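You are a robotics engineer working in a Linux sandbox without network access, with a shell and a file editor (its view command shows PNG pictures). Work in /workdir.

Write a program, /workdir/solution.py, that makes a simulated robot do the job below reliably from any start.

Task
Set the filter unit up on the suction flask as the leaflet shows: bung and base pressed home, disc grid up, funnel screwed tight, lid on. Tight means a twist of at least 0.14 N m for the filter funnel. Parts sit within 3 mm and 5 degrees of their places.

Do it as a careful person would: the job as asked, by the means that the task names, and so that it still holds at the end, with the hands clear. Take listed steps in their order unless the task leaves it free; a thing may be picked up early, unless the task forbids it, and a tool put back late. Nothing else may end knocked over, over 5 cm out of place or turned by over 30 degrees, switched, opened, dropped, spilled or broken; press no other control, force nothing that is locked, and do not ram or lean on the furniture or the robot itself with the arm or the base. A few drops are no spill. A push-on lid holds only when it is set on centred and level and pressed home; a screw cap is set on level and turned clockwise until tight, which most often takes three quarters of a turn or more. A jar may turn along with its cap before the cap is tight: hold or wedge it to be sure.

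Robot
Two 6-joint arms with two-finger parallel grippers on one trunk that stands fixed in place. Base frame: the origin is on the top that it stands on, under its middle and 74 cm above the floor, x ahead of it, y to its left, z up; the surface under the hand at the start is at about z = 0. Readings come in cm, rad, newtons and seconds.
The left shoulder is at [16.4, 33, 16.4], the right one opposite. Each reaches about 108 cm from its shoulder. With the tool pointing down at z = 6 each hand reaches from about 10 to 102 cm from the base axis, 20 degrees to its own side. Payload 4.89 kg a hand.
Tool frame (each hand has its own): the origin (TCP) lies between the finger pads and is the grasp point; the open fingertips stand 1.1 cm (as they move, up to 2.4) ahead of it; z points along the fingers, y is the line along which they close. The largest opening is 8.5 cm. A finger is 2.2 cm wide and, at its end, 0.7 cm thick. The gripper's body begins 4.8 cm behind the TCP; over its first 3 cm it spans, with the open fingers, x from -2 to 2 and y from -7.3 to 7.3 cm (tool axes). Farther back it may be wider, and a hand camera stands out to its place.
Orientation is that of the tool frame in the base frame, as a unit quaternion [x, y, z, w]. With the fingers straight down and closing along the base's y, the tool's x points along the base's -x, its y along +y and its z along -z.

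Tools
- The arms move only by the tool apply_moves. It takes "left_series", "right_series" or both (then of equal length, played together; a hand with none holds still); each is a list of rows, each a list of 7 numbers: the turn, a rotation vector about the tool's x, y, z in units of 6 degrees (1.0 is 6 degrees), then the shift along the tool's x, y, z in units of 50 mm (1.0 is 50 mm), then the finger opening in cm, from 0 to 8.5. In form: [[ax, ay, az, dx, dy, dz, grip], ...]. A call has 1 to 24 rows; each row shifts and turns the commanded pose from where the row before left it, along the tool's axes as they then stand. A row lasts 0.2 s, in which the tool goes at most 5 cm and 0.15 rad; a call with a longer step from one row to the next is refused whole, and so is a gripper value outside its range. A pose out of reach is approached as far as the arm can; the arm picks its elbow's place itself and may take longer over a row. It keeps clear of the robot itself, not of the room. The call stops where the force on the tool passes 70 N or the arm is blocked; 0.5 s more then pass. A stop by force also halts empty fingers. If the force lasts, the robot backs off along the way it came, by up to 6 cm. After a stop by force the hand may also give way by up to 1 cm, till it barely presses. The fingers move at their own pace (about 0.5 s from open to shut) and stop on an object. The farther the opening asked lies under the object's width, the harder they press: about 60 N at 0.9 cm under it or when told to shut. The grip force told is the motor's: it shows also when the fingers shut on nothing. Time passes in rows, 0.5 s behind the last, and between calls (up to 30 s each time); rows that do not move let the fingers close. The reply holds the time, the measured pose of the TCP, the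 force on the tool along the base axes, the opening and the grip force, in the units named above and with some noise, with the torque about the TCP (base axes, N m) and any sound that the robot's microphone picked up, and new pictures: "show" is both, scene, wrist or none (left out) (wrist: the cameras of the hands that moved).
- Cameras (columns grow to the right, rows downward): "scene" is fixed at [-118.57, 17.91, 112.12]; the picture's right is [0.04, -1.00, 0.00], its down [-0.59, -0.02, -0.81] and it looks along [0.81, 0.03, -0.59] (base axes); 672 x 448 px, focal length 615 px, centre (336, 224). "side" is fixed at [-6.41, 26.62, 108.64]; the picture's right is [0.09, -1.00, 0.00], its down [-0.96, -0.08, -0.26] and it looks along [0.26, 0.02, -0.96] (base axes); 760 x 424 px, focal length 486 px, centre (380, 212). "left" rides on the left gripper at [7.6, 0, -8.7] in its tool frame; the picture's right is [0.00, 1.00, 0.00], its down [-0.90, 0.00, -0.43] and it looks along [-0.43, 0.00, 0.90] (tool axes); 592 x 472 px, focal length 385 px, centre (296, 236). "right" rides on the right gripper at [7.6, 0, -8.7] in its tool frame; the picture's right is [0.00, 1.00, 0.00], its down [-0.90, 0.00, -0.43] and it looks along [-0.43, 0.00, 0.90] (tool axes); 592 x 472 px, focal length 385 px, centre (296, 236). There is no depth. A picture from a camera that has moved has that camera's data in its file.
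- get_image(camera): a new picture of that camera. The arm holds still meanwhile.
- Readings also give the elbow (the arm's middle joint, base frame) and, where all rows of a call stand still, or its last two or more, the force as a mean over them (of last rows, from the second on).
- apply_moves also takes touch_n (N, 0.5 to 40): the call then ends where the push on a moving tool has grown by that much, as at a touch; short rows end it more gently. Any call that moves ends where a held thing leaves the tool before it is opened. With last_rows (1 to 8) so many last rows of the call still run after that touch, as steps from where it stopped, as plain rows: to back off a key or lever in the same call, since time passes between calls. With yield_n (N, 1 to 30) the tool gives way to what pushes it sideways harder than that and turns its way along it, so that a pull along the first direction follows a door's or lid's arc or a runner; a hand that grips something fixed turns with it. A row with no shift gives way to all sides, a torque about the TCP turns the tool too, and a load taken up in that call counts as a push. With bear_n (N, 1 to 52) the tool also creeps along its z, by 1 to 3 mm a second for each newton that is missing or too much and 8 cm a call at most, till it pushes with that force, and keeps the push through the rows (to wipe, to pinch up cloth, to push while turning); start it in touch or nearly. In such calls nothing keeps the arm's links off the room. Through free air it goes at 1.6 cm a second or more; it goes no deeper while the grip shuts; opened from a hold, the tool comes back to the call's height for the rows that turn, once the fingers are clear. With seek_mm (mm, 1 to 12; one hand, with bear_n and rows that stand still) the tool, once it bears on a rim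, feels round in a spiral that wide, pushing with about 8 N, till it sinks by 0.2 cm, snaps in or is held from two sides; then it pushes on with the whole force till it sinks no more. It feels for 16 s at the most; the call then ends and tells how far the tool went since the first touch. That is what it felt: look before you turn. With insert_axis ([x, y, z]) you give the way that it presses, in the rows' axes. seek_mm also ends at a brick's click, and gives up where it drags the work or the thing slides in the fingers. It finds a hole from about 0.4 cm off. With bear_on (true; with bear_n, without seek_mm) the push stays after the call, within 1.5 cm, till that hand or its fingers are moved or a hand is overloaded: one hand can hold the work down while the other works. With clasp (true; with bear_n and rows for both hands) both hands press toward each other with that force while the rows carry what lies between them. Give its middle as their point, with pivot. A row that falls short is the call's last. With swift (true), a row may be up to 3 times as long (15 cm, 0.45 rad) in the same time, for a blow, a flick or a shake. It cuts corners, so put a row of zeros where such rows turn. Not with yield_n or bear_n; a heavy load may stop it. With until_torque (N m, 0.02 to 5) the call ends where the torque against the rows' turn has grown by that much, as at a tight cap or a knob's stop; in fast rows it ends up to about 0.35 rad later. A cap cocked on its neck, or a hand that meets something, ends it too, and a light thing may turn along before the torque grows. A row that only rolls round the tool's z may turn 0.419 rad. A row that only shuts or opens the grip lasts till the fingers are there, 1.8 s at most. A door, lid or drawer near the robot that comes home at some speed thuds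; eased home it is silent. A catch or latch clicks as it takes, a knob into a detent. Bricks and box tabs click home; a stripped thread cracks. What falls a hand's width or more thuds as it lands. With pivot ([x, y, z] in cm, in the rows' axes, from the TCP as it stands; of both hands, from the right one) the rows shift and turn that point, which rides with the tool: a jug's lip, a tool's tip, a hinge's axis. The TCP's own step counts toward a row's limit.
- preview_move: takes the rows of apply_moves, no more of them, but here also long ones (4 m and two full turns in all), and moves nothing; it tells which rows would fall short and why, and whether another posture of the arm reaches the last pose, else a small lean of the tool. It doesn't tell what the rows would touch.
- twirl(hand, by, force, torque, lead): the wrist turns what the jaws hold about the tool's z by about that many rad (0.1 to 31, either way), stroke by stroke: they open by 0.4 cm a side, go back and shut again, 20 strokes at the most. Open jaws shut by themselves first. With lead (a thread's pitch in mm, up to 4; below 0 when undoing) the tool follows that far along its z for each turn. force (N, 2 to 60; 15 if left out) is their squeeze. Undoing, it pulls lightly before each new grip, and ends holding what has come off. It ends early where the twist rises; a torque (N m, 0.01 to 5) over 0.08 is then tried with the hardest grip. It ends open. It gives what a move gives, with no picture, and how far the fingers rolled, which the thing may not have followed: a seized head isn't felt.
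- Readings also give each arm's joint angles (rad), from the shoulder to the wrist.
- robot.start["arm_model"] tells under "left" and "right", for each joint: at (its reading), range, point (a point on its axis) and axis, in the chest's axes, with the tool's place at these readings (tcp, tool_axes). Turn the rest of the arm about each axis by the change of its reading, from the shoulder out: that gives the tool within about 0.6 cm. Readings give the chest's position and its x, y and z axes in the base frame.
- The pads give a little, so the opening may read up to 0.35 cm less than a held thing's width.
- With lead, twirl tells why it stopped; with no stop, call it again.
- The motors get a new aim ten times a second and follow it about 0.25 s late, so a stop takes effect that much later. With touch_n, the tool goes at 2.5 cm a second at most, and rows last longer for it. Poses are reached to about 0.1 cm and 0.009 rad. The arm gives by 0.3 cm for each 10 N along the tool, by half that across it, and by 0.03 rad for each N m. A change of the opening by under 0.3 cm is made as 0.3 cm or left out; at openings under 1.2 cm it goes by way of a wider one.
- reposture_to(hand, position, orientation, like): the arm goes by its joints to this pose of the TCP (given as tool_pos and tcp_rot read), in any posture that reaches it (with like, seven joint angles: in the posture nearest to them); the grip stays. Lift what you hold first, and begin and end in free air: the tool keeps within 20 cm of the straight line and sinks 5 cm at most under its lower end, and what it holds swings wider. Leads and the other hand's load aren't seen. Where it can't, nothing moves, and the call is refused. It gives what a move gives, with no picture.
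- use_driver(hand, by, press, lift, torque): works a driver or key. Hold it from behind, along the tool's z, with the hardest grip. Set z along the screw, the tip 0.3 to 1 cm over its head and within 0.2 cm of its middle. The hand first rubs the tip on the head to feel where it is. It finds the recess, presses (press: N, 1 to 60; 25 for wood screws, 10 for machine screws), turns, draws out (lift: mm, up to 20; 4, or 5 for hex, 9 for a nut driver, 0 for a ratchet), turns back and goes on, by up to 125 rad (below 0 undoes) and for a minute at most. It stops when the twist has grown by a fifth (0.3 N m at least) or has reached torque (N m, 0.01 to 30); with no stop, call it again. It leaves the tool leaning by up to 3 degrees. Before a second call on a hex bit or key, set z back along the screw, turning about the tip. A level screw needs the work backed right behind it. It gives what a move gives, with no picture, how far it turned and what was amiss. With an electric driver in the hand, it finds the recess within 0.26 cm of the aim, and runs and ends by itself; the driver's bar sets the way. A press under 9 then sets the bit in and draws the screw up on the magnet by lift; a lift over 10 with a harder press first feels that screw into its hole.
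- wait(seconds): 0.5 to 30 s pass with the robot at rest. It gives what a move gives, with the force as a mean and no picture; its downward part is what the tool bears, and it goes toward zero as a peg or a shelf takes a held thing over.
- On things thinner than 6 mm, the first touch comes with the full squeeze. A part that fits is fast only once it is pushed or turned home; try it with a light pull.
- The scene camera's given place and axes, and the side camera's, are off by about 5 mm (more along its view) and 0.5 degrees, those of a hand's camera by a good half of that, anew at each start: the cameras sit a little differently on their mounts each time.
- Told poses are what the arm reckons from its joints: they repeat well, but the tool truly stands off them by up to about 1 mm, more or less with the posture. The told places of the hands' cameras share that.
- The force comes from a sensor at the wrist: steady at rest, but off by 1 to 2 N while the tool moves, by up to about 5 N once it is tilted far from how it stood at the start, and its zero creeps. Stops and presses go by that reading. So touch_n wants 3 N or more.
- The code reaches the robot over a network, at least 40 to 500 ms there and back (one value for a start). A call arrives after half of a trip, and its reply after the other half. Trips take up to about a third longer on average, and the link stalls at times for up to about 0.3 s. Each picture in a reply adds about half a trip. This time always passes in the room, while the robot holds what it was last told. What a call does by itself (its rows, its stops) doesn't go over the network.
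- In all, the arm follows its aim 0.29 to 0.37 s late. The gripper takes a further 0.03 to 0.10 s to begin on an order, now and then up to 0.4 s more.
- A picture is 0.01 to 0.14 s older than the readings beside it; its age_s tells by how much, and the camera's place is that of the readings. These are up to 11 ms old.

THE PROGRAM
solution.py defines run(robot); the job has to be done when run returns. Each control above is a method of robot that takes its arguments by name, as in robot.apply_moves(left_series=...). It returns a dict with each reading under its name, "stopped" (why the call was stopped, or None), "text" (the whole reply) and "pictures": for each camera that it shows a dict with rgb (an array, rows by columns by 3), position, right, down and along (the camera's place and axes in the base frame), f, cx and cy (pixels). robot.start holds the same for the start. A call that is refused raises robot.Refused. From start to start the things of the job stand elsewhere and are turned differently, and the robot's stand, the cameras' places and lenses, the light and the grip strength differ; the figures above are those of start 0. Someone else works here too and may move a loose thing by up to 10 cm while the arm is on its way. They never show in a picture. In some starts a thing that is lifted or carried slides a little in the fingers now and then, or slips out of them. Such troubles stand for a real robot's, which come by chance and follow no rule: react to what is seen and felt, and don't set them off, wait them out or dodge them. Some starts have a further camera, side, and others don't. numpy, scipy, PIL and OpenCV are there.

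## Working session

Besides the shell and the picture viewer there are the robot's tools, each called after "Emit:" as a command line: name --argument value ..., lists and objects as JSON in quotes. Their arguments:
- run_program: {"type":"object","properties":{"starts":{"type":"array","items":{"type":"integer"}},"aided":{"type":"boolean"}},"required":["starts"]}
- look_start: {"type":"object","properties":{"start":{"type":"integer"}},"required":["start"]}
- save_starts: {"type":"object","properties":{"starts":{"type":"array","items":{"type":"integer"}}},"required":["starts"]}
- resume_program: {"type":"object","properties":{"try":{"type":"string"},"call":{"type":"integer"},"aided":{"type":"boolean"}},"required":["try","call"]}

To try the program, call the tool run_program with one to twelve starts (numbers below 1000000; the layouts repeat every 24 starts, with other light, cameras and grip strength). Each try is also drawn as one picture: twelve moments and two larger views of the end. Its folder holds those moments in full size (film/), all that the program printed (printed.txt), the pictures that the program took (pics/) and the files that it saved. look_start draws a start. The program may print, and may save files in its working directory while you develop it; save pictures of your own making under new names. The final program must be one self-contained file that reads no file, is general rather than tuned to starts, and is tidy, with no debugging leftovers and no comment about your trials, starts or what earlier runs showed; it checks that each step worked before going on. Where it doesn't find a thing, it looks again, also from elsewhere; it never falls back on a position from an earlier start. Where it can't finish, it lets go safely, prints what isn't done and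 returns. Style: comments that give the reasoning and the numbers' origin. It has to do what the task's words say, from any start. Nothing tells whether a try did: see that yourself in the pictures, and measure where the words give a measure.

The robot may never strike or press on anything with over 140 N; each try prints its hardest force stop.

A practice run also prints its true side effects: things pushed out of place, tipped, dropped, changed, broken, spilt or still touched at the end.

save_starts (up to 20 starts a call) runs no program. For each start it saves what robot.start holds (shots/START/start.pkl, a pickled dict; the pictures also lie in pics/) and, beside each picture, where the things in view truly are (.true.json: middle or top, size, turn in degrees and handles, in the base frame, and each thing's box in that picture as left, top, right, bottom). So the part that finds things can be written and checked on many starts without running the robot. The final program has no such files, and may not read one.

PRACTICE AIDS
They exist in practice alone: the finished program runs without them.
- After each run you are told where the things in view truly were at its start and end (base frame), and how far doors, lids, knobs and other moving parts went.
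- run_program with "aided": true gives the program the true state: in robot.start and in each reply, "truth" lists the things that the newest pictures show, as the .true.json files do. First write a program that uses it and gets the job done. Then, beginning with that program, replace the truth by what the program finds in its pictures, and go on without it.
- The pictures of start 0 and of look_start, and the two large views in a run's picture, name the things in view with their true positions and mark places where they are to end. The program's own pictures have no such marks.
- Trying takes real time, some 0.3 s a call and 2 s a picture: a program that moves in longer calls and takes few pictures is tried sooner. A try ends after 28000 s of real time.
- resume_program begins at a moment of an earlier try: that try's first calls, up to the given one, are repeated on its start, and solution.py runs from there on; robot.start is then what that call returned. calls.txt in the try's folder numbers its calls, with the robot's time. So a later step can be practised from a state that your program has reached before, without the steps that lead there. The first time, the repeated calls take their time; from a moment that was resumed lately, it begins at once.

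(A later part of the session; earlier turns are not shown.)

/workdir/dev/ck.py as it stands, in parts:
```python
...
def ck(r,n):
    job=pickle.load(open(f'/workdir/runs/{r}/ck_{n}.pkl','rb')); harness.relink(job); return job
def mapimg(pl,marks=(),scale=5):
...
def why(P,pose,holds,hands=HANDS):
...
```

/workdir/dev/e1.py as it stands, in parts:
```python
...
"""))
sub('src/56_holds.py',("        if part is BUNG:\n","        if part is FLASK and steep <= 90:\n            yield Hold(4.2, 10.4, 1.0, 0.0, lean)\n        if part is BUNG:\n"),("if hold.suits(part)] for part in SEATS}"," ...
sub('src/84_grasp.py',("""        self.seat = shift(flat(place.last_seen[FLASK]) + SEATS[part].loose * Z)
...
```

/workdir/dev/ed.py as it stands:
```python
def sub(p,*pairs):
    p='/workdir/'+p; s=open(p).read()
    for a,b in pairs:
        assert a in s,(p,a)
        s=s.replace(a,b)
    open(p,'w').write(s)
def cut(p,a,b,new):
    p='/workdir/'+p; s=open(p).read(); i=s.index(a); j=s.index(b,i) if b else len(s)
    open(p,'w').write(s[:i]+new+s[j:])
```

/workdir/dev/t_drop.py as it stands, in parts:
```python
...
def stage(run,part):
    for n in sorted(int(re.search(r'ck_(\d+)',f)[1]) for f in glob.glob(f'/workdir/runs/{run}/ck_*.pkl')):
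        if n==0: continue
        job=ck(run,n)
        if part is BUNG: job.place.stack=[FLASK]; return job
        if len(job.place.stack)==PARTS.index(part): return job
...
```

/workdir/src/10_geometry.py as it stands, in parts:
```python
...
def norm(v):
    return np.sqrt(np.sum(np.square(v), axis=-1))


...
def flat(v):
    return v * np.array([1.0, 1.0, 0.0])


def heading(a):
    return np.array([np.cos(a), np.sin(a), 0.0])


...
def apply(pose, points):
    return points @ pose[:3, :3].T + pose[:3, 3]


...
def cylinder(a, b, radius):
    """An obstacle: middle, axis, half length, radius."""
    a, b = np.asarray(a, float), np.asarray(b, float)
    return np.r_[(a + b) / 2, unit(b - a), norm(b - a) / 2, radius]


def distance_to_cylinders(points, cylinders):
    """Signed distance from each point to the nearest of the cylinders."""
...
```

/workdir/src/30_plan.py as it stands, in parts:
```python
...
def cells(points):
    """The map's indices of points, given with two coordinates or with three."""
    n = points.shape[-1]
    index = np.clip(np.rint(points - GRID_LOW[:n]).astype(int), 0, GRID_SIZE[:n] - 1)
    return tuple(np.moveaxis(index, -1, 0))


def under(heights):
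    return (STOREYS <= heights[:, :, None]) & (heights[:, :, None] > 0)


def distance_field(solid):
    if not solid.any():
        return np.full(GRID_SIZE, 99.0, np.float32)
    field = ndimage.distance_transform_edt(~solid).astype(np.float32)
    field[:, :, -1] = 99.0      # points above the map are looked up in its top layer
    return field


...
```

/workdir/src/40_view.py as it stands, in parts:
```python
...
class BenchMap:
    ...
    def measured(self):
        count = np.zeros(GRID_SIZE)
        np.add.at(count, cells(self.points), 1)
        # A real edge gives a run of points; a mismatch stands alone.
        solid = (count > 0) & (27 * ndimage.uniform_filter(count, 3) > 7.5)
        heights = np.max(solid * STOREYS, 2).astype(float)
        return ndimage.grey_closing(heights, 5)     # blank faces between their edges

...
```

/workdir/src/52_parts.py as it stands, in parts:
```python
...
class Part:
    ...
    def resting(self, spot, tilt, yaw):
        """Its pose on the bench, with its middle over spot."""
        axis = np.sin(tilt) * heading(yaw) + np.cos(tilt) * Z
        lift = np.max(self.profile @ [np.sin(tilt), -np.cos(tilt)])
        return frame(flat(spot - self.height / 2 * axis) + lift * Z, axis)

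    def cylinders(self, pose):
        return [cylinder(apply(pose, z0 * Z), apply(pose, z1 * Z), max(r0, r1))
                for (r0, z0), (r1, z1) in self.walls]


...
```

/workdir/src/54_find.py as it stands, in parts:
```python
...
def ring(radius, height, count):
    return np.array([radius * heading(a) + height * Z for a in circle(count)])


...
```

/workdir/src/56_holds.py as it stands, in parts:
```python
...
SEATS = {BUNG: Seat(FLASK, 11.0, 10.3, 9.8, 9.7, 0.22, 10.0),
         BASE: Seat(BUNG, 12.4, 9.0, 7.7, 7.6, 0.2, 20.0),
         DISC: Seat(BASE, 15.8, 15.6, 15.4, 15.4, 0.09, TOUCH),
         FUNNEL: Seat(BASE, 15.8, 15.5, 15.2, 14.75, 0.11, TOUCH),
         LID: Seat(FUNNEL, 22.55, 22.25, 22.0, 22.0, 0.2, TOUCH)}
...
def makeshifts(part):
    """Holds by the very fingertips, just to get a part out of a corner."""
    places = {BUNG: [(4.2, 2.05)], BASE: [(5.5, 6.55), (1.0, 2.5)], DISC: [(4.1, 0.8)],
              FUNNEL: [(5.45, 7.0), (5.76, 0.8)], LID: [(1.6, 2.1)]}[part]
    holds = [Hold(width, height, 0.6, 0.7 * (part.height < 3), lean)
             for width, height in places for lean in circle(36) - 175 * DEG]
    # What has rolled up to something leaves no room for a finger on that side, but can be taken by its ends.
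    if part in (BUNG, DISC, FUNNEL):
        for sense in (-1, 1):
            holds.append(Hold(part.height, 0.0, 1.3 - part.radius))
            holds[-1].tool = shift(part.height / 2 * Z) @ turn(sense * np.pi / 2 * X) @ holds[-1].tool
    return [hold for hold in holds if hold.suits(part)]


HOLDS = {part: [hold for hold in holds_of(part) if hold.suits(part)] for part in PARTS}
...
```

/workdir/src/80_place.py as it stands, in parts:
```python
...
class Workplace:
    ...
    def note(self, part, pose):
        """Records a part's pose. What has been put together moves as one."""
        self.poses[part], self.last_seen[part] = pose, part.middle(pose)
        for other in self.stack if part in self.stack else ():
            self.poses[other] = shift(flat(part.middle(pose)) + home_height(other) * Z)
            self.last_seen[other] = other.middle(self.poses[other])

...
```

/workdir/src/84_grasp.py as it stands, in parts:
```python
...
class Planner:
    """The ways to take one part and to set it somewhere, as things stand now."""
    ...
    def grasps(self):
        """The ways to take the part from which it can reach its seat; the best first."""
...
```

View /workdir/v/m109.jpg

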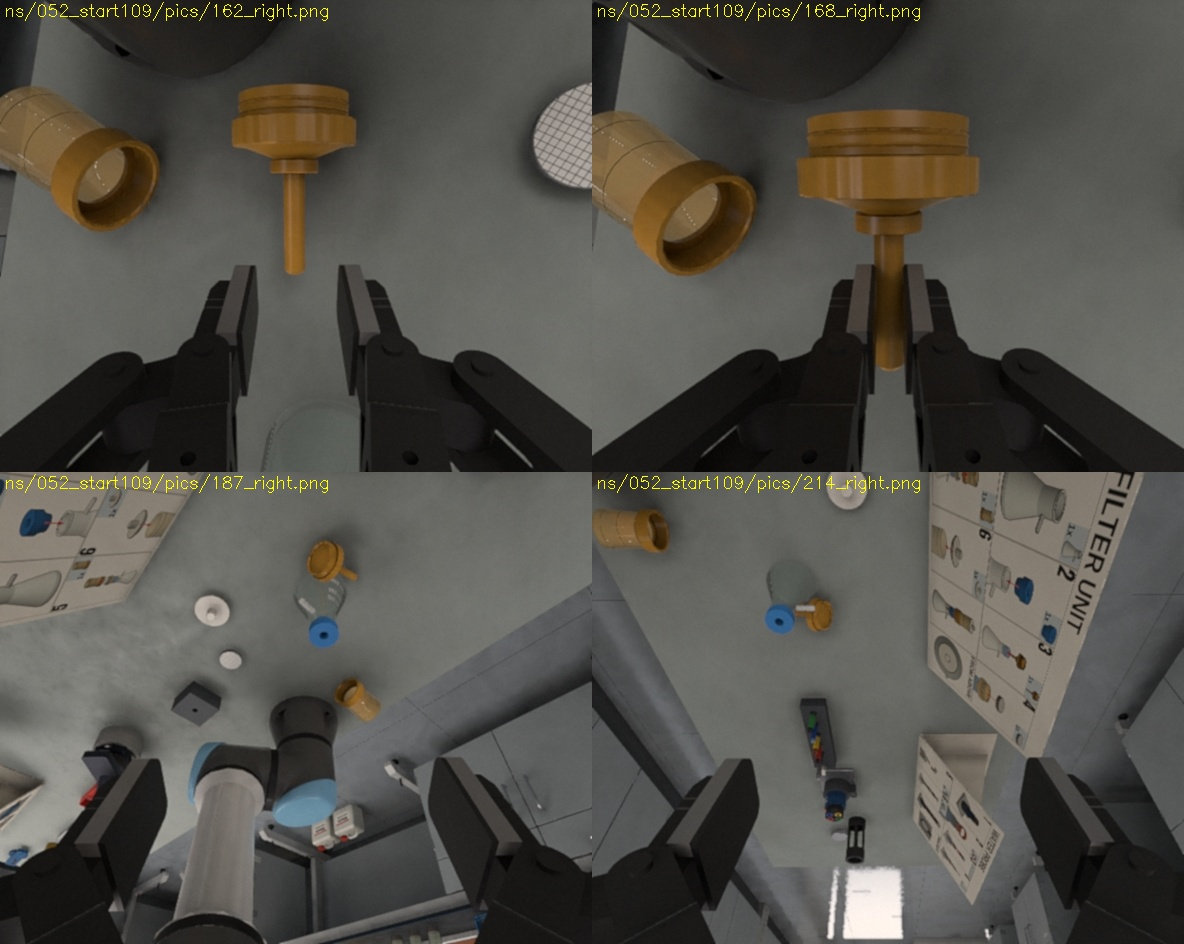

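```bash
cd /workdir; cat src/20_arm.py | sed -n 1,110p; cat > dev/t1.py <<'E'
from ck import *
job=ck('052_start109',170); pl=job.place
P=BASE.resting(np.array([41.8,-46.8,0]),67.5*DEG,122*DEG); pl.note(BASE,P)
PL=Planner(pl,BASE,[])
why(PL,P,makeshifts(BASE),['right'])
cv2.imwrite('../v/map.png',mapimg(pl))
E
cd dev; python3 t1.py
```

```text
# ---------------------------------------------------------------------------
# The arms. Link lengths and joint ranges are those of robot.start["arm_model"].
# The formulas are the right arm's; the left arm is its mirror image.
# ---------------------------------------------------------------------------

SHOULDER = np.array([6.0, -42.0, 16.4])     # where the first two joint axes meet
UPPER_ARM, FOREARM, WRIST_LINK, TOOL_LINK = 42.5, 39.2, 10.0, 24.2
UPPER_SIDE, FORE_SIDE, WRIST_SIDE = 13.8, 0.7, 13.4     # offsets along the shoulder axis
UPPER_GIRTH = 8.1       # how far from its axis the upper arm touches things
JOINT_LOW = np.array([-2.967, -1.658, 0.035, -1.152, -2.967, -3.054])
JOINT_HIGH = np.array([2.967, 1.955, 2.862, 4.765, 2.967, 3.054])
# Plans keep off the joints' ends, and off the stretched elbow and wrist,
# where a small step of the tool needs a large one of the joints.
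PLAN_LOW = np.maximum(JOINT_LOW + 0.05, [-9, -9, 0.3, -9, 0.25, -9])
PLAN_HIGH = JOINT_HIGH - [0.05, 0.05, 0.04, 0.05, 0.1, 0.05]
MIRROR = {"right": np.array([1.0, 1.0, 1.0, 1.0]), "left": np.array([1.0, -1.0, 1.0, 1.0])}
# About how many cm the arm's outline moves for one rad of each joint.
LEVER = np.array([70.0, 70.0, 55.0, 30.0, 27.0, 12.0])
WIDE_OPEN = 8.5

# The robot's fixed members, as its cameras show them: the mast's foot, plate
# and leaning pole, and each arm's foot and column.
MAST = [cylinder([0, 0, 0], [0, 0, 9], 5.8),
        cylinder([4, 0, 8], [4, 0, 11], 4.5),
        cylinder([-3, 0, 8], [-3, 0, 11], 4.2),
        cylinder([-8, 0, 8], [-8, 0, 12], 4.4),
        cylinder([0, 0, 10], [-30, 0, 130], 3.4)]
HEAD_ROOM = [cylinder([-12, 0, 58], [-30, 0, 130], 11.5)]    # what preview_move keeps free round the pole's top
COLUMN = {hand: [cylinder([6, y, 0], [6, y, 4], 7.6),
                 cylinder([6, y, 4], [6, y, 8], 7.0),
                 cylinder([6, y, 8], [6, y, 23.3], 6.1)]
          for hand, y in (("left", 42), ("right", -42))}
FIXTURES = MAST + COLUMN["left"] + COLUMN["right"]


def mirrored(hand, poses):
    return poses * MIRROR[hand][:, None] * MIRROR[hand]


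def shoulder_of(hand):
    return SHOULDER * MIRROR[hand][:3]


def links(hand, joints):
    """For each row of joints: the shoulder's place and the links' directions.

    In order: shoulder, shoulder axis, upper arm, across the upper arm,
    forearm, wrist link, and the tool's x, y and z. Any point of the arm is a
    weighted sum of these nine vectors.
    """
    q = np.atleast_2d(joints)[:, :, None]
    out = np.cos(q[:, 0]) * X + np.sin(q[:, 0]) * Y
    side = np.cos(q[:, 0]) * Y - np.sin(q[:, 0]) * X

    def leaning(a):
        return np.sin(a) * out + np.cos(a) * Z

    pitch = q[:, 1] + q[:, 2] - q[:, 3]
    wrist, down = leaning(pitch + np.pi / 2), leaning(pitch + np.pi)
    z = down * np.sin(q[:, 4]) + side * np.cos(q[:, 4])
    across = down * np.cos(q[:, 4]) - side * np.sin(q[:, 4])
    x = -wrist * np.cos(q[:, 5]) - across * np.sin(q[:, 5])
    y = (wrist * np.sin(q[:, 5]) - across * np.cos(q[:, 5])) * MIRROR[hand][1]
    return np.stack([SHOULDER + 0 * out, side, leaning(q[:, 1]), leaning(q[:, 1] + np.pi / 2),
                     leaning(q[:, 1] + q[:, 2]), wrist, x, y, z], 1) * MIRROR[hand][:3]


def on_tool(x, y, z):
    """The weights for links() of a point of the tool frame."""
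    return [1, WRIST_SIDE, UPPER_ARM, 0, FOREARM, WRIST_LINK, x, y, TOOL_LINK + z]


def tool_poses(hand, joints):
    vectors = links(hand, joints)
    poses = np.tile(np.eye(4), (len(vectors), 1, 1))
    poses[:, :3, :3] = vectors[:, 6:].transpose(0, 2, 1)
    poses[:, :3, 3] = np.array(on_tool(0, 0, 0)) @ vectors
    return poses


def joints_for(hand, poses):
    """Joints for the tool poses, with the elbow up and the wrist unflipped; NaN out of reach."""
    shape = np.shape(poses)[:-2]
    poses = mirrored(hand, np.reshape(poses, (-1, 4, 4)))
    x, z = poses[:, :3, 0], poses[:, :3, 2]
    centre = poses[:, :3, 3] - TOOL_LINK * z - SHOULDER
    with np.errstate(invalid="ignore", divide="ignore"):
        pan = np.arctan2(centre[:, 1], centre[:, 0]) - np.arcsin(WRIST_SIDE / norm(centre[:, :2]))
        out = np.c_[np.cos(pan), np.sin(pan), 0 * pan]
        side = np.cross(Z, out)
        wrist = unit(np.cross(z, side))
        end = centre - WRIST_LINK * wrist
        far, high = np.sum(end * out, 1), end[:, 2]
        elbow = np.arccos((far ** 2 + high ** 2 - UPPER_ARM ** 2 - FOREARM ** 2)
                          / (2 * UPPER_ARM * FOREARM))
        lift = np.arctan2(far, high) - np.arctan2(FOREARM * np.sin(elbow),
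                                                  UPPER_ARM + FOREARM * np.cos(elbow))
        pitch = np.arctan2(-wrist[:, 2], np.sum(wrist * out, 1))
        nod = (lift + elbow - pitch - JOINT_LOW[3]) % (2 * np.pi) + JOINT_LOW[3]
        roll = np.arctan2(-np.sum(x * np.cross(z, wrist), 1), -np.sum(x * wrist, 1))
        q = np.c_[pan, lift, elbow, nod, angle(z, side), roll]
        q[~np.all((q >= PLAN_LOW) & (q <= PLAN_HIGH), 1)] = np.nan
    return q.reshape(shape + (6,))


def fingertip(opening):
    """How far the tips stand ahead of the TCP: 1.1 cm open, 2.4 shut, on links of 5.7 cm."""
    return np.sqrt(5.7 ** 2 - (opening / 2 - 0.55) ** 2) - 3.24


right 5.5 -155 -3.82 step 0 ball 77 [ 48.78 -61.47  -1.23] [-0.82  0.78  1.84  1.04  1.17 -0.48]
right 5.5 -145 -2.74 step 0 ball 40 [ 61.03 -62.73   6.91] [-0.59  0.77  1.7   1.04  1.44  0.51]
right 5.5 -135 -2.61 step 2 ball 79 [ 38.49 -46.16   4.97] [-0.55  0.68  1.74  1.15  1.49  0.53]
right 5.5 -125 -2.71 step 2 ball 79 [ 38.37 -46.12   4.87] [-0.5   0.59  1.8   1.27  1.54  0.55]
right 5.5 -115 -2.8 step 2 ball 79 [ 38.26 -46.09   4.76] [-0.46  0.5   1.87  1.4   1.59  0.58]
right 5.5 -105 -2.85 step 2 ball 79 [ 38.17 -46.09   4.64] [-0.41  0.42  1.94  1.53  1.65  0.6 ]
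right 5.5 -95 -2.88 step 2 ball 79 [ 38.09 -46.11   4.5 ] [-0.36  0.34  2.02  1.67  1.72  0.62]
right 5.5 -85 -2.88 step 2 ball 79 [ 38.03 -46.14   4.36] [-0.31  0.26  2.1   1.81  1.79  0.64]
right 5.5 -75 -2.85 step 2 ball 79 [ 37.98 -46.2    4.23] [-0.25  0.2   2.19  1.97  1.87  0.65]
right 5.5 -65 -2.79 step 2 ball 79 [ 37.96 -46.28   4.09] [-0.19  0.15  2.28  2.14  1.96  0.66]
right 5.5 -55 -2.92 step 2 ball 46 [ 38.28 -45.63  11.49] [-0.13  0.13  2.38  2.33  2.05  0.67]
right 5.5 -45 -2.71 step 2 ball 46 [ 37.39 -44.92  11.23] [-0.07  0.13  2.47  2.55  2.15  0.66]
right 5.5 -35 -2.74 step 2 ball 56 [ 37.4  -46.67   5.55] [-0.    0.19  2.56  2.82  2.26  0.64]
right 5.5 -25 -2.96 step 3 ball 46 [ 35.6  -43.84  11.72] [0.06 0.32 2.63 3.16 2.36 0.59]
right 5.5 -15 -3.04 step 2 ball 56 [ 37.15 -46.66   5.22] [0.11 0.53 2.68 3.59 2.47 0.49]
right 5.5 -5 -3.0 step 2 ball 56 [ 37.06 -46.7    5.04] [0.15 0.81 2.68 4.1  2.56 0.33]
right 5.5 5 -3.0 step 2 ball 65 [ 37.06 -46.7    5.04] [ 0.15  0.81  2.68  4.1   2.56 -2.81]
right 5.5 15 -3.04 step 2 ball 65 [ 37.15 -46.66   5.22] [ 0.11  0.53  2.68  3.59  2.47 -2.65]
right 5.5 25 -2.96 step 3 ball 61 [ 35.6  -43.84  11.72] [ 0.06  0.32  2.63  3.16  2.36 -2.55]
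right 5.5 35 -2.74 step 2 ball 65 [ 37.4  -46.67   5.55] [-0.    0.19  2.56  2.82  2.26 -2.5 ]
right 5.5 45 -2.71 step 2 ball 61 [ 37.39 -44.92  11.23] [-0.07  0.13  2.47  2.55  2.15 -2.48]
right 5.5 55 -2.92 step 2 ball 61 [ 38.28 -45.63  11.49] [-0.13  0.13  2.38  2.33  2.05 -2.47]
right 5.5 65 -2.79 step 2 ball 80 [ 37.96 -46.28   4.09] [-0.19  0.15  2.28  2.14  1.96 -2.48]
right 5.5 75 -2.85 step 2 ball 80 [ 37.98 -46.2    4.23] [-0.25  0.2   2.19  1.97  1.87 -2.49]
right 5.5 85 -2.88 step 2 ball 80 [ 38.03 -46.14   4.36] [-0.31  0.26  2.1   1.81  1.79 -2.5 ]
right 5.5 95 -2.88 step 2 ball 80 [ 38.09 -46.11   4.5 ] [-0.36  0.34  2.02  1.67  1.72 -2.52]
right 5.5 105 -2.85 step 2 ball 80 [ 38.17 -46.09   4.64] [-0.41  0.42  1.94  1.53  1.65 -2.54]
right 5.5 115 -2.8 step 2 ball 80 [ 38.26 -46.09   4.76] [-0.46  0.5   1.87  1.4   1.59 -2.56]
right 5.5 125 -2.71 step 2 ball 80 [ 38.37 -46.12   4.87] [-0.5   0.59  1.8   1.27  1.54 -2.59]
right 5.5 135 -3.1 step 2 ball 74 [ 48.27 -56.08  -0.39] [-0.62  0.61  1.83  1.24  1.39 -2.81]
right 5.5 145 -5.32 step 2 ball 74 [ 47.5  -55.71  -2.6 ] [-0.86  0.65  1.95  1.19  1.13  2.73]
right 5.5 155 -7.21 step 0 ball 74 [ 49.91 -59.89  -4.5 ] [-0.62  0.85  1.66  0.93  1.4  -2.66]
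right 1.0 -155 -5.24 step 2 ball 76 [ 48.54 -57.94  -2.65] [-0.79  0.85  1.68  1.    1.24 -0.23]
right 1.0 -145 -3.24 step 2 ball 76 [ 48.34 -58.64  -0.65] [-0.81  0.73  1.78  1.15  1.22 -0.17]
right 1.0 -135 -1.18 step 2 ball 76 [ 47.96 -59.03   1.41] [-0.82  0.61  1.88  1.32  1.21 -0.11]
right 1.0 -125 0.05 step 2 ball 78 [ 41.99 -48.67   0.5 ] [-0.72  0.52  1.9   1.44  1.33  0.16]
right 1.0 -115 0.1 step 2 ball 78 [ 42.07 -48.79   0.55] [-0.71  0.41  2.    1.6   1.35  0.21]
right 1.0 -105 0.17 step 2 ball 78 [ 42.14 -48.91   0.62] [-0.69  0.3   2.1   1.78  1.37  0.26]
right 1.0 -95 0.27 step 2 ball 78 [ 42.21 -49.02   0.72] [-0.66  0.21  2.2   1.95  1.41  0.32]
right 1.0 -85 0.04 step 2 ball 64 [ 44.27 -47.67   0.49] [-0.48  0.22  2.17  2.    1.65  0.49]
right 1.0 -75 -0.22 step 2 ball 64 [ 44.11 -47.67   0.23] [-0.3   0.27  2.15  2.01  1.89  0.6 ]
right 1.0 -65 -0.89 step 3 ball 53 [ 41.11 -48.3    8.33] [-0.25  0.22  2.25  2.2   1.97  0.6 ]
right 1.0 -55 -1.93 step 2 ball 46 [ 41.03 -48.14   8.95] [-0.2   0.2   2.35  2.41  2.06  0.59]
right 1.0 -45 -2.47 step 2 ball 46 [ 40.2  -47.48   8.71] [-0.14  0.21  2.45  2.66  2.15  0.57]
right 1.0 -35 -2.87 step 2 ball 46 [ 39.35 -46.91   8.31] [-0.09  0.28  2.54  2.96  2.25  0.53]
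right 1.0 35 -2.87 step 2 ball 61 [ 39.35 -46.91   8.31] [-0.09  0.28  2.54  2.96  2.25 -2.61]
right 1.0 45 -2.47 step 2 ball 61 [ 40.2  -47.48   8.71] [-0.14  0.21  2.45  2.66  2.15 -2.57]
right 1.0 55 -1.93 step 2 ball 61 [ 41.03 -48.14   8.95] [-0.2   0.2   2.35  2.41  2.06 -2.55]
right 1.0 65 -0.89 step 3 ball 62 [ 41.11 -48.3    8.33] [-0.25  0.22  2.25  2.2   1.97 -2.54]
right 1.0 75 -0.22 step 2 ball 55 [ 44.11 -47.67   0.23] [-0.3   0.27  2.15  2.01  1.89 -2.54]
right 1.0 85 0.04 step 2 ball 55 [ 44.27 -47.67   0.49] [-0.48  0.22  2.17  2.    1.65 -2.66]
right 1.0 95 0.27 step 2 ball 79 [ 43.61 -48.14   0.72] [-0.66  0.21  2.2   1.95  1.41 -2.82]
right 1.0 105 0.17 step 2 ball 79 [ 43.55 -48.03   0.62] [-0.69  0.3   2.1   1.78  1.37 -2.88]
right 1.0 115 0.1 step 2 ball 79 [ 43.47 -47.91   0.55] [-0.71  0.41  2.    1.6   1.35 -2.93]
right 1.0 125 -1.94 step 2 ball 74 [ 50.17 -60.2    0.78] [-0.72  0.52  1.9   1.44  1.33 -2.98]
right 1.0 135 -4.49 step 2 ball 74 [ 50.54 -59.56  -1.78] [-0.65  0.69  1.72  1.21  1.42 -2.82]
right 1.0 145 -6.8 step 2 ball 74 [ 49.61 -59.29  -4.09] [-0.67  0.79  1.65  1.07  1.39 -2.86]
right 1.0 155 -8.76 step 0 ball 74 [ 52.14 -63.42  -6.05] [-0.84  0.86  1.72  0.99  1.19  2.66]
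```

```bash
cd /workdir; cat src/30_plan.py
```

```text
# ---------------------------------------------------------------------------
# Keeping clear of the room, and finding ways through it.
# ---------------------------------------------------------------------------

GRID_LOW = np.array([-50.0, -125.0, 0.0])   # the map has 1 cm cells and covers both arms' reach
GRID_SIZE = np.array([175, 250, 50])
STOREYS = np.arange(GRID_SIZE[2])


def cells(points):
    """The map's indices of points, given with two coordinates or with three."""
    n = points.shape[-1]
    index = np.clip(np.rint(points - GRID_LOW[:n]).astype(int), 0, GRID_SIZE[:n] - 1)
    return tuple(np.moveaxis(index, -1, 0))


def under(heights):
    return (STOREYS <= heights[:, :, None]) & (heights[:, :, None] > 0)


def distance_field(solid):
    if not solid.any():
        return np.full(GRID_SIZE, 99.0, np.float32)
    field = ndimage.distance_transform_edt(~solid).astype(np.float32)
    field[:, :, -1] = 99.0      # points above the map are looked up in its top layer
    return field


class Space:
    """Where one arm may be, with a given finger opening and load, while the other stands still.

    bumps are postures to keep away from, and work the cylinders that the hand
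    may touch, but not the links.
    """

    def __init__(self, hand, other_joints, obstacles, field, bumps, opening, load=(), work=()):
        self.hand, self.field, self.bumps, self.work = hand, field, bumps, work
        self.obstacles = np.array(MAST + HEAD_ROOM + COLUMN[OTHER[hand]] + obstacles
                                  + arm_cylinders(OTHER[hand], other_joints))
        self.load = np.reshape(load, (-1, 4))
        self.on_the_tool = np.vstack([gripper_balls(opening), CAMERA_BALLS, self.load])
        radii = np.r_[ARM_BALLS[:, -1], self.on_the_tool[:, -1]]
        # Fingertips must come close to things, and the shoulder can't help it; the rest has no need to.
        self.keep_off = radii + np.minimum(0.7, 0.18 * radii)
        self.keep_off[:BEYOND_SHOULDER] -= 0.3
        self.keep_off_self = radii + 0.7

    def gaps(self, joints):
        """The centres of the balls, and what room each has beyond its safety margin."""
        centres = robot_balls(self.hand, joints, self.on_the_tool)[0]
        arm, wrist, hand = slice(len(ARM_BALLS)), slice(FIRST_OF_WRIST, None), slice(len(ARM_BALLS), None)
        gap = np.minimum(centres[..., 2], distance_to_cylinders(centres, self.obstacles))
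        if len(self.work):
            gap[:, arm] = np.minimum(gap[:, arm], distance_to_cylinders(centres[:, arm], self.work))
        # The map is good to about one cell.
        mapped = ndimage.map_coordinates(self.field, np.moveaxis(centres - GRID_LOW, -1, 0), order=1, mode="nearest")
        gap = np.minimum(gap, mapped - 0.8) - self.keep_off
        for bump, weights in self.bumps:
            gap[:, 0] = np.minimum(gap[:, 0], norm((joints - bump) * weights) / 4 - 2)
        shoulder, side, upper, _, fore, link = links(self.hand, joints).transpose(1, 0, 2)[:6]
        # With the wrist right over the shoulder's axis, the robot may swing round to another posture.
        ahead = np.cross(UPPER_ARM * upper + FOREARM * fore + WRIST_LINK * link, side)[:, 2] * MIRROR[self.hand][1]
        gap[:, FIRST_OF_WRIST] = np.minimum(gap[:, FIRST_OF_WRIST], ahead - 4)
        # The wrist and the hand can also meet the arm that carries them.
        # The radii are those within which preview_move refuses to bring a fingertip.
        elbow = shoulder + UPPER_ARM * upper + FORE_SIDE * side
        own = np.full_like(gap, 99.0)
        own[:, wrist] = distance_to_cylinders(centres[:, wrist], COLUMN[self.hand]) - 1.3
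        for which, start, axis, length, radius in (
                (wrist, shoulder, side, UPPER_SIDE, 8.2),
                (wrist, shoulder + UPPER_SIDE * side + 2.5 * upper, upper, 0.0, 9.7),
                (wrist, shoulder + UPPER_SIDE * side, upper, UPPER_ARM, UPPER_GIRTH),
                (wrist, shoulder + UPPER_SIDE * side + 38 * upper, upper, 0.0, 11.0),
                (hand, elbow, fore, FOREARM, 5.3),
                (hand, elbow + FOREARM * fore - 2 * side, side, 15.0, 4.4)):
            offset = centres[:, which] - start[:, None]
            along = np.clip(offset @ axis[:, :, None], 0, length)
            own[:, which] = np.minimum(own[:, which], norm(offset - along * axis[:, None]) - radius)
        return centres, np.minimum(gap, own - self.keep_off_self)

    def clearance(self, joints):
        """The least room left, for joints of any leading shape; -9 where they are NaN."""
        rows = np.reshape(joints, (-1, 6))
        result = np.full(len(rows), -9.0)
        valid = np.flatnonzero(~np.isnan(rows[:, 0]))
        for k in range(0, len(valid), 100):
            result[valid[k:k + 100]] = self.gaps(rows[valid[k:k + 100]])[1].min(1)
        return result.reshape(np.shape(joints)[:-1])

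    def no_tighter(self, joints, now, room):
        """Which balls have that much room, or at least as much as they have now."""
        gaps = self.gaps(np.vstack([now, np.reshape(joints, (-1, 6))]))[1]
        return (gaps[1:] > np.minimum(room, gaps[0] - 0.05)).reshape(*np.shape(joints)[:-1], -1)

    def rate(self, sequences, swing=(-9, 9)):
        """Joints and least clearance of each run of tool poses; -9 where it can't be followed.

        swing is the range that the first joint has to keep to.
        """
        joints = joints_for(self.hand, np.asarray(sequences))
        # A step of more than 2 rad means that a joint would have to pass its end.
        whole = ~np.isnan(joints).any((1, 2)) & ~(np.abs(np.diff(joints, axis=1)) > 2).any((1, 2))
        whole &= np.all((swing[0] <= joints[:, :, 0]) & (joints[:, :, 0] <= swing[1]), 1)
        room = np.full(len(joints), -9.0)
        room[whole] = self.clearance(joints[whole]).min(1, initial=99.0)
        return joints, room


def between(a, b, spacing):
    """Joints from a (left out) to b, the arm's outline moving by about spacing cm a step."""
    steps = int(norm((b - a) * LEVER) / spacing) + 1
    return a + np.outer(np.arange(1, steps + 1) / steps, b - a)


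class Route:
    """A search for a way between two postures, as corners with straight joint moves between."""

    def __init__(self, space, start, goal, berth):
        self.space, self.start, self.goal = space, start, goal
        self.ends, self.end_gaps = space.gaps(np.array([start, goal]))
        self.berth, self.flare = np.full(self.ends.shape[1], berth), min(0.2, 0.15 * berth)
        self.berth[:BEYOND_SHOULDER] = 0.0      # the shoulder has no way round anything
        self.random = np.random.default_rng(0)

    def allowed(self, joints):
        """Each ball keeps the whole berth, except near where it begins and ends."""
        centres, gaps = self.space.gaps(joints)
        away = norm(centres[:, None] - self.ends)
        need = np.minimum(self.berth, np.min(self.end_gaps - 0.2 + self.flare * away, axis=1))
        return bool(np.all(gaps >= need))

    def free(self, a, b):
        steps = between(a, b, 1.5)
        return self.allowed(steps[::-6]) and self.allowed(steps)

    def drawn_back(self, joints, back, up):
        pose = tool_poses(self.space.hand, joints)[0]
        return joints_for(self.space.hand, shift(up * Z) @ pose @ shift(-back * Z))

    def over_the_top(self):
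        """Straight, or else up, across and down, as low as will do."""
        if self.free(self.start, self.goal):
            return [self.start, self.goal]
        exits = []
        for end in (self.start, self.goal):
            options = [(back + up, self.drawn_back(end, back, up))
                       for back, up in ((0, 4), (5, 0), (0, 9), (5, 9), (0, 16), (0, 24), (0, 34))]
            exits.append([(0, end)] + [(cost, q) for cost, q in options
                                       if not np.isnan(q[0]) and self.free(end, q)])
        for (_, a), (_, b) in sorted(itertools.product(*exits), key=lambda p: p[0][0] + p[1][0]):
            if self.free(a, b):
                return [self.start, a, b, self.goal]
        return None

    def sample(self):
        if self.random.random() < 0.25:
            return self.random.uniform(PLAN_LOW, PLAN_HIGH)
        middle = self.start + self.random.random(6) * (self.goal - self.start)
        return np.clip(middle + self.random.normal(0, 0.5, 6), PLAN_LOW, PLAN_HIGH)

    def grow(self, tree, target):
        """Extends a tree toward target as far as is free. Gives the node where it got to."""
        nodes, parents = tree
        last = int(np.argmin(norm((np.array(nodes) - target) * LEVER)))
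        for step in between(nodes[last], target, 10.0):
            if not self.allowed(between(nodes[last], step, 1.5)):
                break
            nodes.append(step)
            parents.append(last)
            last = len(nodes) - 1
        return last

    def by_trees(self, rounds):
        """Two random trees, grown toward each other (RRT-Connect)."""
        trees = [([self.start], [-1]), ([self.goal], [-1])]
        for k in range(rounds):
            first, second = k % 2, 1 - k % 2
            tips = {first: self.grow(trees[first], self.sample())}
            meeting = trees[first][0][tips[first]]
            tips[second] = self.grow(trees[second], meeting)
            if np.allclose(trees[second][0][tips[second]], meeting):
                halves = [[], []]
                for side, node in tips.items():
                    while node >= 0:
                        halves[side].append(trees[side][0][node])
                        node = trees[side][1][node]
                return halves[0][::-1] + halves[1][1:]
        return None

    def shortened(self, corners):
        kept, at = [corners[0]], 0
        while at < len(corners) - 1:
            at = next(k for k in range(len(corners) - 1, at, -1)
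                      if k == at + 1 or self.free(corners[at], corners[k]))
            kept.append(corners[at])
        return kept

    def find(self, rounds):
        corners = self.over_the_top()
        if corners is None:
            corners = self.by_trees(rounds)
            if corners is None:
                return None
            # Cutting from either end in turn takes most of the random detours out.
            for _ in range(2):
                corners = self.shortened(corners)[::-1]
                corners = [corners[0]] + [q for a, b in zip(corners, corners[1:])
                                          for q in between(a, b, 12.0)]
        return self.shortened(corners)


def find_route(space, start, goal, wide):
    """A way with a wide berth, or failing that with a smaller one; empty if there is none."""
    if not space.no_tighter(goal, start, -0.5).all():
        return []
    routes = (Route(space, start, goal, berth).find(rounds)
              for berth, rounds in ((wide, 200), (0.4 * wide, 400), (0.2, 400)))
    return next(filter(None, routes), [])
```

```bash
cd /workdir; cat dev/t_drop.py; sed -n 110,190p src/20_arm.py; cat src/60_rig.py
```

```text
# planner on dropped parts: random rests at random places
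from ck import *
import glob,re,sys
def stage(run,part):
    for n in sorted(int(re.search(r'ck_(\d+)',f)[1]) for f in glob.glob(f'/workdir/runs/{run}/ck_*.pkl')):
        if n==0: continue
        job=ck(run,n)
        if part is BUNG: job.place.stack=[FLASK]; return job
        if len(job.place.stack)==PARTS.index(part): return job
if __name__=='__main__':
  rng=np.random.default_rng(0)
  for run in sys.argv[1:]:
    for part in SEATS:
        job=stage(run,part); pl=job.place
        spot=next(Planner(pl,part,[]).free_spots())
        for tilt in part.rests:
            t=time.time()
            pl.note(part,part.resting(spot,tilt*DEG,rng.uniform(0,6.28)))
            P=Planner(pl,part,[]); w=P.grasps()
            print(run,part.name,tilt,spot[:2],(w[0].hand,w[0].hold.width,lean(w[0].hold),round(w[0].cost,1),w[0].hold in HOLDS[part]) if w else 'NONE','%.0fs'%(time.time()-t),flush=True)

def on_links(side, upper, across=0, fore=0, wrist=0):
    """The weights for links() of a point of the arm."""
    return [1, side, upper, across, fore, wrist, 0, 0, 0]


def arm_balls(bulky):
    """Balls that cover the links: weights for links(), and radius.

    The slim ones are the arm as the cameras show it. Things are touched sooner
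    than that: the bulky ones are the arm as it is measured by touch.
    """
    balls = [on_links(s, 0) + [7.0 if bulky else 6.2] for s in (5, 8, 11)]
    if bulky:
        balls += [on_links(UPPER_SIDE, u) + [UPPER_GIRTH] for u in np.linspace(-0.6, UPPER_ARM, 13)]
        balls += [on_links(UPPER_SIDE, 38) + [10.3]]    # the controller keeps this much free round the elbow
    else:
        balls += [on_links(18.6, 3.8 * np.cos(a), 3.8 * np.sin(a)) + [2.7] for a in circle(8)]
        balls += [on_links(UPPER_SIDE, u) + [5.0 if 10 < u < 33 else 6.2] for u in np.linspace(0, UPPER_ARM, 11)]
    balls += [on_links(s, UPPER_ARM) + [r] for s, r in ((15.5, 7), (11, 6.3), (7, 6.3), (2.5, 6))]
    balls += [on_links(FORE_SIDE, UPPER_ARM, fore=f) + [5.3 if bulky or f < 9 else 4.4]
              for f in np.linspace(0, FOREARM, 11)[1:-1]]
    balls += [on_links(FORE_SIDE, UPPER_ARM, fore=FOREARM - 0.5) + [6.0 if bulky else 4.4]]
    balls += [on_links(s, UPPER_ARM, fore=FOREARM) + [4.5] for s in (-1.8, 2, 6, 10)]
    balls += [on_links(WRIST_SIDE, UPPER_ARM, fore=FOREARM, wrist=w) + [4.8 if bulky else 4.5]
              for w in (-2, 2, 6)]
    balls += [on_tool(0, 0, z) + [4.3] for z in (-27, -23.5, -20, -16, -12.5)]
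    return np.array(balls)


ARM_BALLS, SEEN_BALLS = arm_balls(True), arm_balls(False)
FIRST_OF_FOREARM = int(np.argmax(ARM_BALLS[:, 4] != 0))
FIRST_OF_WRIST = int(np.argmax(ARM_BALLS[:, 4] > FOREARM - 1))
HOUSING = int(np.argmin(ARM_BALLS[:, 2]))      # the ball round the upper arm's root
BEYOND_SHOULDER = int(np.argmax(ARM_BALLS[:, 2] > 13))
# The hand camera, its bracket, and the box on the gripper's other side.
CAMERA_BALLS = np.array([[8.2, 0, -9.9, 2.3], [5, 0, -11.5, 1.6],
                         [-4.5, 0, -9.5, 2.2], [-4.5, 0, -11, 2.2]])


def gripper_balls(opening):
    """Balls (x, y, z, radius) in the tool frame that cover the palm, knuckles and fingers."""
    half, tip = opening / 2, fingertip(opening)
    balls = [[0, 0, -7.4, 2.7]]
    for s in (-1, 1):
        balls += [[0, s * 2.8, -8.3, 2.4],
                  [0, s * (5.3 + 0.2 * half), -6.2 - 0.5 * half, 2.1],
                  [0, s * (3.7 + 0.6 * half), tip - 6.8, 2.1]]
        for x in (-1, 1):
            balls += [[0.9 * x, s * (half + 2.2), tip - 4.8, 1.3],
                      [0.9 * x, s * (half + 0.8), tip - 4.5, 1.1],
                      [0.85 * x, s * (half + 0.33), tip - 0.3, 0.38]]
            balls += [[0.5 * x, s * (half + 0.7), tip - back, 0.75] for back in (1.2, 2.2, 3.2)]
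    return np.array(balls)


def robot_balls(hand, joints, on_the_tool, of_the_arm=ARM_BALLS):
    """Centres (rows of joints, balls, 3) and radii of the arm's balls and of those on its tool."""
    riding = np.tile(on_tool(0, 0, 0) + [0], (len(on_the_tool), 1))
    riding[:, 6:] += on_the_tool
    balls = np.vstack([of_the_arm, riding])
    return balls[:, :9] @ links(hand, joints), balls[:, 9]


def arm_cylinders(hand, joints):
    """An arm at rest, as an obstacle to the other one: its links with 1 cm to spare."""
    shoulder, side, upper, _, fore, wrist, x, _, z = links(hand, joints)[0]
    elbow = shoulder + UPPER_ARM * upper
    end = elbow + FOREARM * fore
    knee = end + WRIST_SIDE * side
    tcp = knee + WRIST_LINK * wrist + TOOL_LINK * z
    return [cylinder(shoulder + 1.5 * upper, shoulder + 1.5 * upper + 23 * side, 10.2),
            cylinder(shoulder + UPPER_SIDE * side, elbow + UPPER_SIDE * side, UPPER_GIRTH + 1),
            cylinder(elbow + UPPER_SIDE * side - 13 * upper, elbow + UPPER_SIDE * side + 7 * upper, 11.2),
            cylinder(elbow - 5 * side, elbow + 22 * side, 7.2),
            cylinder(elbow + FORE_SIDE * side, end + FORE_SIDE * side + 5 * fore, 6.4),
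            cylinder(end - 7 * side, knee, 5.2),
            cylinder(knee - 7 * wrist, knee + WRIST_LINK * wrist, 5.2),
            cylinder(tcp - 31 * z, tcp - 8 * z, 5.2),
            cylinder(tcp - 10 * z - 7 * x, tcp - 10 * z + 11 * x, 3.4),
            cylinder(tcp - 5 * z - 3 * x, tcp - 5 * z + 3 * x, 9.0)]
# ---------------------------------------------------------------------------
# Driving the robot.
# ---------------------------------------------------------------------------

def balls_along(cylinders):
    return np.array([np.r_[c[:3] + t * c[3:6], c[7]] for c in cylinders
                     for t in np.linspace(-c[6], c[6], int(2 * c[6] / c[7]) + 3)[1:-1]])


FIXED_BALLS = balls_along(FIXTURES)


def steps_along(poses):
    return [inv(a) @ b for a, b in zip(poses, poses[1:])]


class Rig:
    """The robot's calls and its latest readings, in terms of poses."""

    def __init__(self, robot):
        self.robot, self.readings = robot, robot.start
        self.grip = {hand: WIDE_OPEN for hand in HANDS}
        self.mount = {}     # for each hand camera, its true pose in the frame of the told one
        self.fixed_cameras = [name for name in robot.start["pictures"] if name not in HANDS]
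        self.latest, self.snaps = {}, 0
        self.bumps = {hand: [] for hand in HANDS}     # joints at which an arm was stopped, and their weights
        self.open_handed = {hand: [] for hand in HANDS}     # views that show the fingers wide open

    def joints(self, hand):
        return np.delete(self.readings[hand + "_joint angles"], 2)      # the third is a dummy

    def pose(self, hand):
        pose = shift(self.readings[hand + "_tool_pos"])
        pose[:3, :3] = Rotation.from_quat(self.readings[hand + "_tcp_rot"]).as_matrix()
        return pose

    def opening(self, hand):
        return float(np.clip(self.readings[hand + "_opening"], 0, WIDE_OPEN))

    def force(self, hand):
        return np.array(self.readings[hand + "_force"])

    def balls(self, of_the_arm=SEEN_BALLS, **postures):
        """The whole robot as it stands, or with an arm in another posture."""
        balls = [FIXED_BALLS]
        for hand in HANDS:
            centres, radii = robot_balls(hand, postures.get(hand, self.joints(hand)),
                                         gripper_balls(self.opening(hand)), of_the_arm)
            balls.append(np.c_[centres[0], radii])
        return np.vstack(balls)

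    def look(self, camera):
        shot = self.robot.get_image(camera=camera)["pictures"][camera]
        view = View(camera, np.ascontiguousarray(shot["rgb"], np.uint8),
                    frame(shot["position"], shot["along"], shot["right"]), float(shot["f"]),
                    np.array([shot["cx"], shot["cy"]]) - 0.5, self.balls())    # pixels count from 0
        view.pose = view.told @ self.mount.get(camera, np.eye(4))
        self.latest[camera] = view
        if camera in HANDS and self.opening(camera) > WIDE_OPEN - 0.1:
            self.open_handed[camera] = self.open_handed[camera][-30:] + [copy.copy(view)]
        return view

    def calibrate(self, hand):
        self.mount[hand] = mount_of(self.open_handed[hand], WIDE_OPEN)[0]

    def rows(self, hand, steps):
        return [[*map(float, rotvec(step) / (6 * DEG)), *map(float, step[:3, 3] / 5.0),
                 float(self.grip[hand])] for step in steps]

    def send(self, hand, steps, **options):
        """One call, of steps that each begin where the last ends. Gives why it stopped, or None."""
        self.readings = self.robot.apply_moves(**{hand + "_series": self.rows(hand, steps)}, **options)
        remarks = self.readings["text"].split("\n")
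        self.snaps += sum(remark.startswith("heard") and "snap" in remark for remark in remarks)
        return self.readings["stopped"] or next((remark for remark in remarks if "leant" in remark), None)

    def play(self, hand, poses):
        """Along the poses, with a last row at rest to let the arm catch up. Gives what was amiss, or None."""
        poses = [self.pose(hand), *poses, poses[-1]]
        for k in range(0, len(poses) - 1, 24):
            stretch = poses[k:k + 25]
            stopped = self.send(hand, steps_along(stretch))
            if stopped or unlikeness(self.pose(hand), stretch[-1]) > 0.35:
                return stopped or "the arm fell short of its aim"
        return None

    def follow(self, hand, poses):
        """Through free air along the poses; and back again if the air isn't free after all."""
        before = self.joints(hand)
        amiss = self.play(hand, poses)
        if amiss and "left the tool" in amiss:
            raise Slipped("it slipped out of the fingers")
        if amiss:
            moving = 2 if "upper arm" in amiss else 3 if "forearm" in amiss else 6
            self.bumps[hand].append((self.joints(hand), LEVER * (np.arange(6) < moving)))
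            self.play(hand, self.poses_to(hand, before))
            raise Blocked(amiss)

    def straight(self, hand, goal, stride=2.0):
        change = inv(self.pose(hand)) @ goal
        steps = int(max(norm(change[:3, 3]) / stride, norm(rotvec(change)) / 0.1)) + 1
        self.follow(hand, line(self.pose(hand), goal, steps))

    def move_by(self, hand, offset):
        self.straight(hand, shift(offset) @ self.pose(hand), 0.7)

    def poses_to(self, hand, joints):
        """Tool poses along a straight move of the joints, under a row's limits of 5 cm and 0.15 rad apart."""
        poses, fine = [self.pose(hand)], tool_poses(hand, between(self.joints(hand), joints, 0.4))
        for pose in fine[:-1]:
            step = inv(poses[-1]) @ pose
            if norm(step[:3, 3]) > 3.8 or np.trace(step) < 2 + 2 * np.cos(0.105):
                poses.append(pose)
        return poses[1:] + [fine[-1]]

    def go(self, hand, joints):
        self.follow(hand, self.poses_to(hand, joints))

    def reposture(self, hand, joints):
        """For a move that the tool's poses do not define, as with the wrist across the shoulder's axis."""
        pose = tool_poses(hand, joints)[0]
        self.readings = self.robot.reposture_to(
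            hand=hand, position=pose[:3, 3].tolist(), like=np.insert(joints, 2, 0).tolist(),
            orientation=Rotation.from_matrix(pose[:3, :3]).as_quat().tolist())

    def feel(self, hand, way, stride, force):
        """Goes the way (base axes) until the push has grown by force. Tells whether it did."""
        count = int(norm(way) / stride) + 1
        step = shift(way @ self.pose(hand)[:3, :3] / count)
        for done in range(0, count, 24):
            if self.send(hand, [step] * min(24, count - done), touch_n=force):
                return True
        return False

    def set_grip(self, hand, opening):
        self.grip[hand] = float(np.clip(opening, 0, WIDE_OPEN))
        self.rest(hand, 3)

    def rest(self, hand, rows, **options):
        self.send(hand, [np.eye(4)] * rows, **options)
```

```bash
cd /workdir; python3 - <<'E'
import sys; sys.path.insert(0,'dev')
from ed import *
sub('src/56_holds.py',('BASE: [(5.5, 6.55), (1.0, 2.5)], DISC','BASE: [(5.5, 6.55), (1.0, 2.3), (1.0, 3.4)], DISC'))
E
cat > dev/t_mc.py <<'E'
# planner on dropped parts that roll till they touch something
from t_drop import *
def touching(pl,part,P):
    pts=np.vstack([apply(P,ring(r,z,12)) for r,z in part.profile])
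    others=[c for o in pl.poses if o is not part and o is not FLASK for c in o.cylinders(pl.poses[o])]
    F=pl.poses[FLASK][:3,3]; fl=[cylinder(F+z*Z,F+(z+1)*Z,np.interp(z+.5,[0.65,7.4],[4.35,2.05])) for z in range(11)]
    d={'flask':distance_to_cylinders(pts,fl).min(),'part':distance_to_cylinders(pts,others).min(),'fix':distance_to_cylinders(pts,FIXTURES).min(),'map':MF[cells(pts)].min()-.3}
    k=min(d,key=d.get); return k if d[k]<0.05 else None
if __name__=='__main__':
  seed=int(sys.argv[1]); rng=np.random.default_rng(seed); out=[]
  for run in sys.argv[2:]:
    for part in SEATS:
        job=stage(run,part)
        if job is None: continue
        pl=job.place
        if part not in pl.poses or FLASK not in pl.poses: continue
        MF=distance_field(under(pl.bench.measured()*(pl.bench.measured()>1.5)))
        a,b=flat(pl.last_seen[part]),flat(pl.last_seen[FLASK])
        for _ in range(3):
            while 1:
                spot=a+(b-a)*rng.random()+flat(rng.normal(0,5,3)); tilt=rng.choice(part.rests); yaw=rng.uniform(0,6.28)
                if not touching(pl,part,part.resting(spot,tilt*DEG,yaw)): break
            d=heading(yaw+np.pi/2*rng.choice([-1,1])+rng.normal(0,.5)); why_=None
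            for s in range(int(rng.exponential(12)/.2)):
                why_=touching(pl,part,part.resting(spot+.2*d,tilt*DEG,yaw))
                if why_ or norm(spot-b)>45: break
                spot=spot+.2*d
            t=time.time(); P=part.resting(spot,tilt*DEG,yaw); pl.note(part,P)
            w=Planner(pl,part,[]).grasps(); out.append((run,part.name,P,why_,bool(w)))
            print(run,part.name,tilt,spot[:2].round(),why_,('hold' if w[0].hold in HOLDS[part] else 'makeshift') if w else 'NONE','%.0fs'%(time.time()-t),flush=True)
  pickle.dump(out,open(f'/workdir/v/mc{seed}.pkl','wb'))
E
cd dev; (OMP_NUM_THREADS=1 python3 t_mc.py 1 052_start{103,105,106,107,108} > ../v/mc1.txt 2>&1 &) ; OMP_NUM_THREADS=1 timeout 560 python3 t_mc.py 2 052_start{110,111,112,113} 057_start104 > ../v/mc2.txt 2>&1; cat ../v/mc[12].txt | awk '{print $(NF-2),$(NF-1)}' | sort | uniq -c; grep -h NONE ../v/mc[12].txt
```

```text
      4 None NONE
     75 None hold
      6 None makeshift
      2 fix NONE
     11 flask NONE
     10 flask hold
      3 flask makeshift
      3 map NONE
      8 map hold
      7 map makeshift
      1 part NONE
      6 part hold
      2 part makeshift
052_start103 lid 142 [ 42. -28.] flask NONE 1s
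052_start105 lid 180 [ 32. -29.] flask NONE 1s
052_start106 bung 180.0 [ 25. -31.] part NONE 1s
052_start106 disc 180 [ 29. -30.] flask NONE 1s
052_start107 funnel 91 [ 45. -51.] flask NONE 1s
052_start107 lid 142 [ 43. -53.] flask NONE 1s
052_start108 bung 64.5 [ 27. -26.] flask NONE 1s
052_start110 disc 90 [15. 10.] None NONE 1s
052_start111 disc 0 [19. 23.] flask NONE 1s
052_start111 disc 90 [25. 28.] flask NONE 1s
052_start111 lid 142 [24. 16.] flask NONE 1s
052_start112 base 67.5 [43. 28.] map NONE 1s
052_start113 bung 90.0 [ 12. -28.] None NONE 1s
052_start113 bung 64.5 [ 13. -22.] map NONE 1s
052_start113 bung 64.5 [ 14. -36.] fix NONE 1s
052_start113 disc 0 [ 24. -31.] flask NONE 0s
052_start113 lid 142 [33. -5.] map NONE 1s
057_start104 bung 180.0 [ 10. -33.] fix NONE 1s
057_start104 disc 180 [  5. -25.] None NONE 8s
057_start104 funnel 0 [ 15. -30.] flask NONE 1s
057_start104 lid 180 [ 55. -46.] None NONE 7s
```

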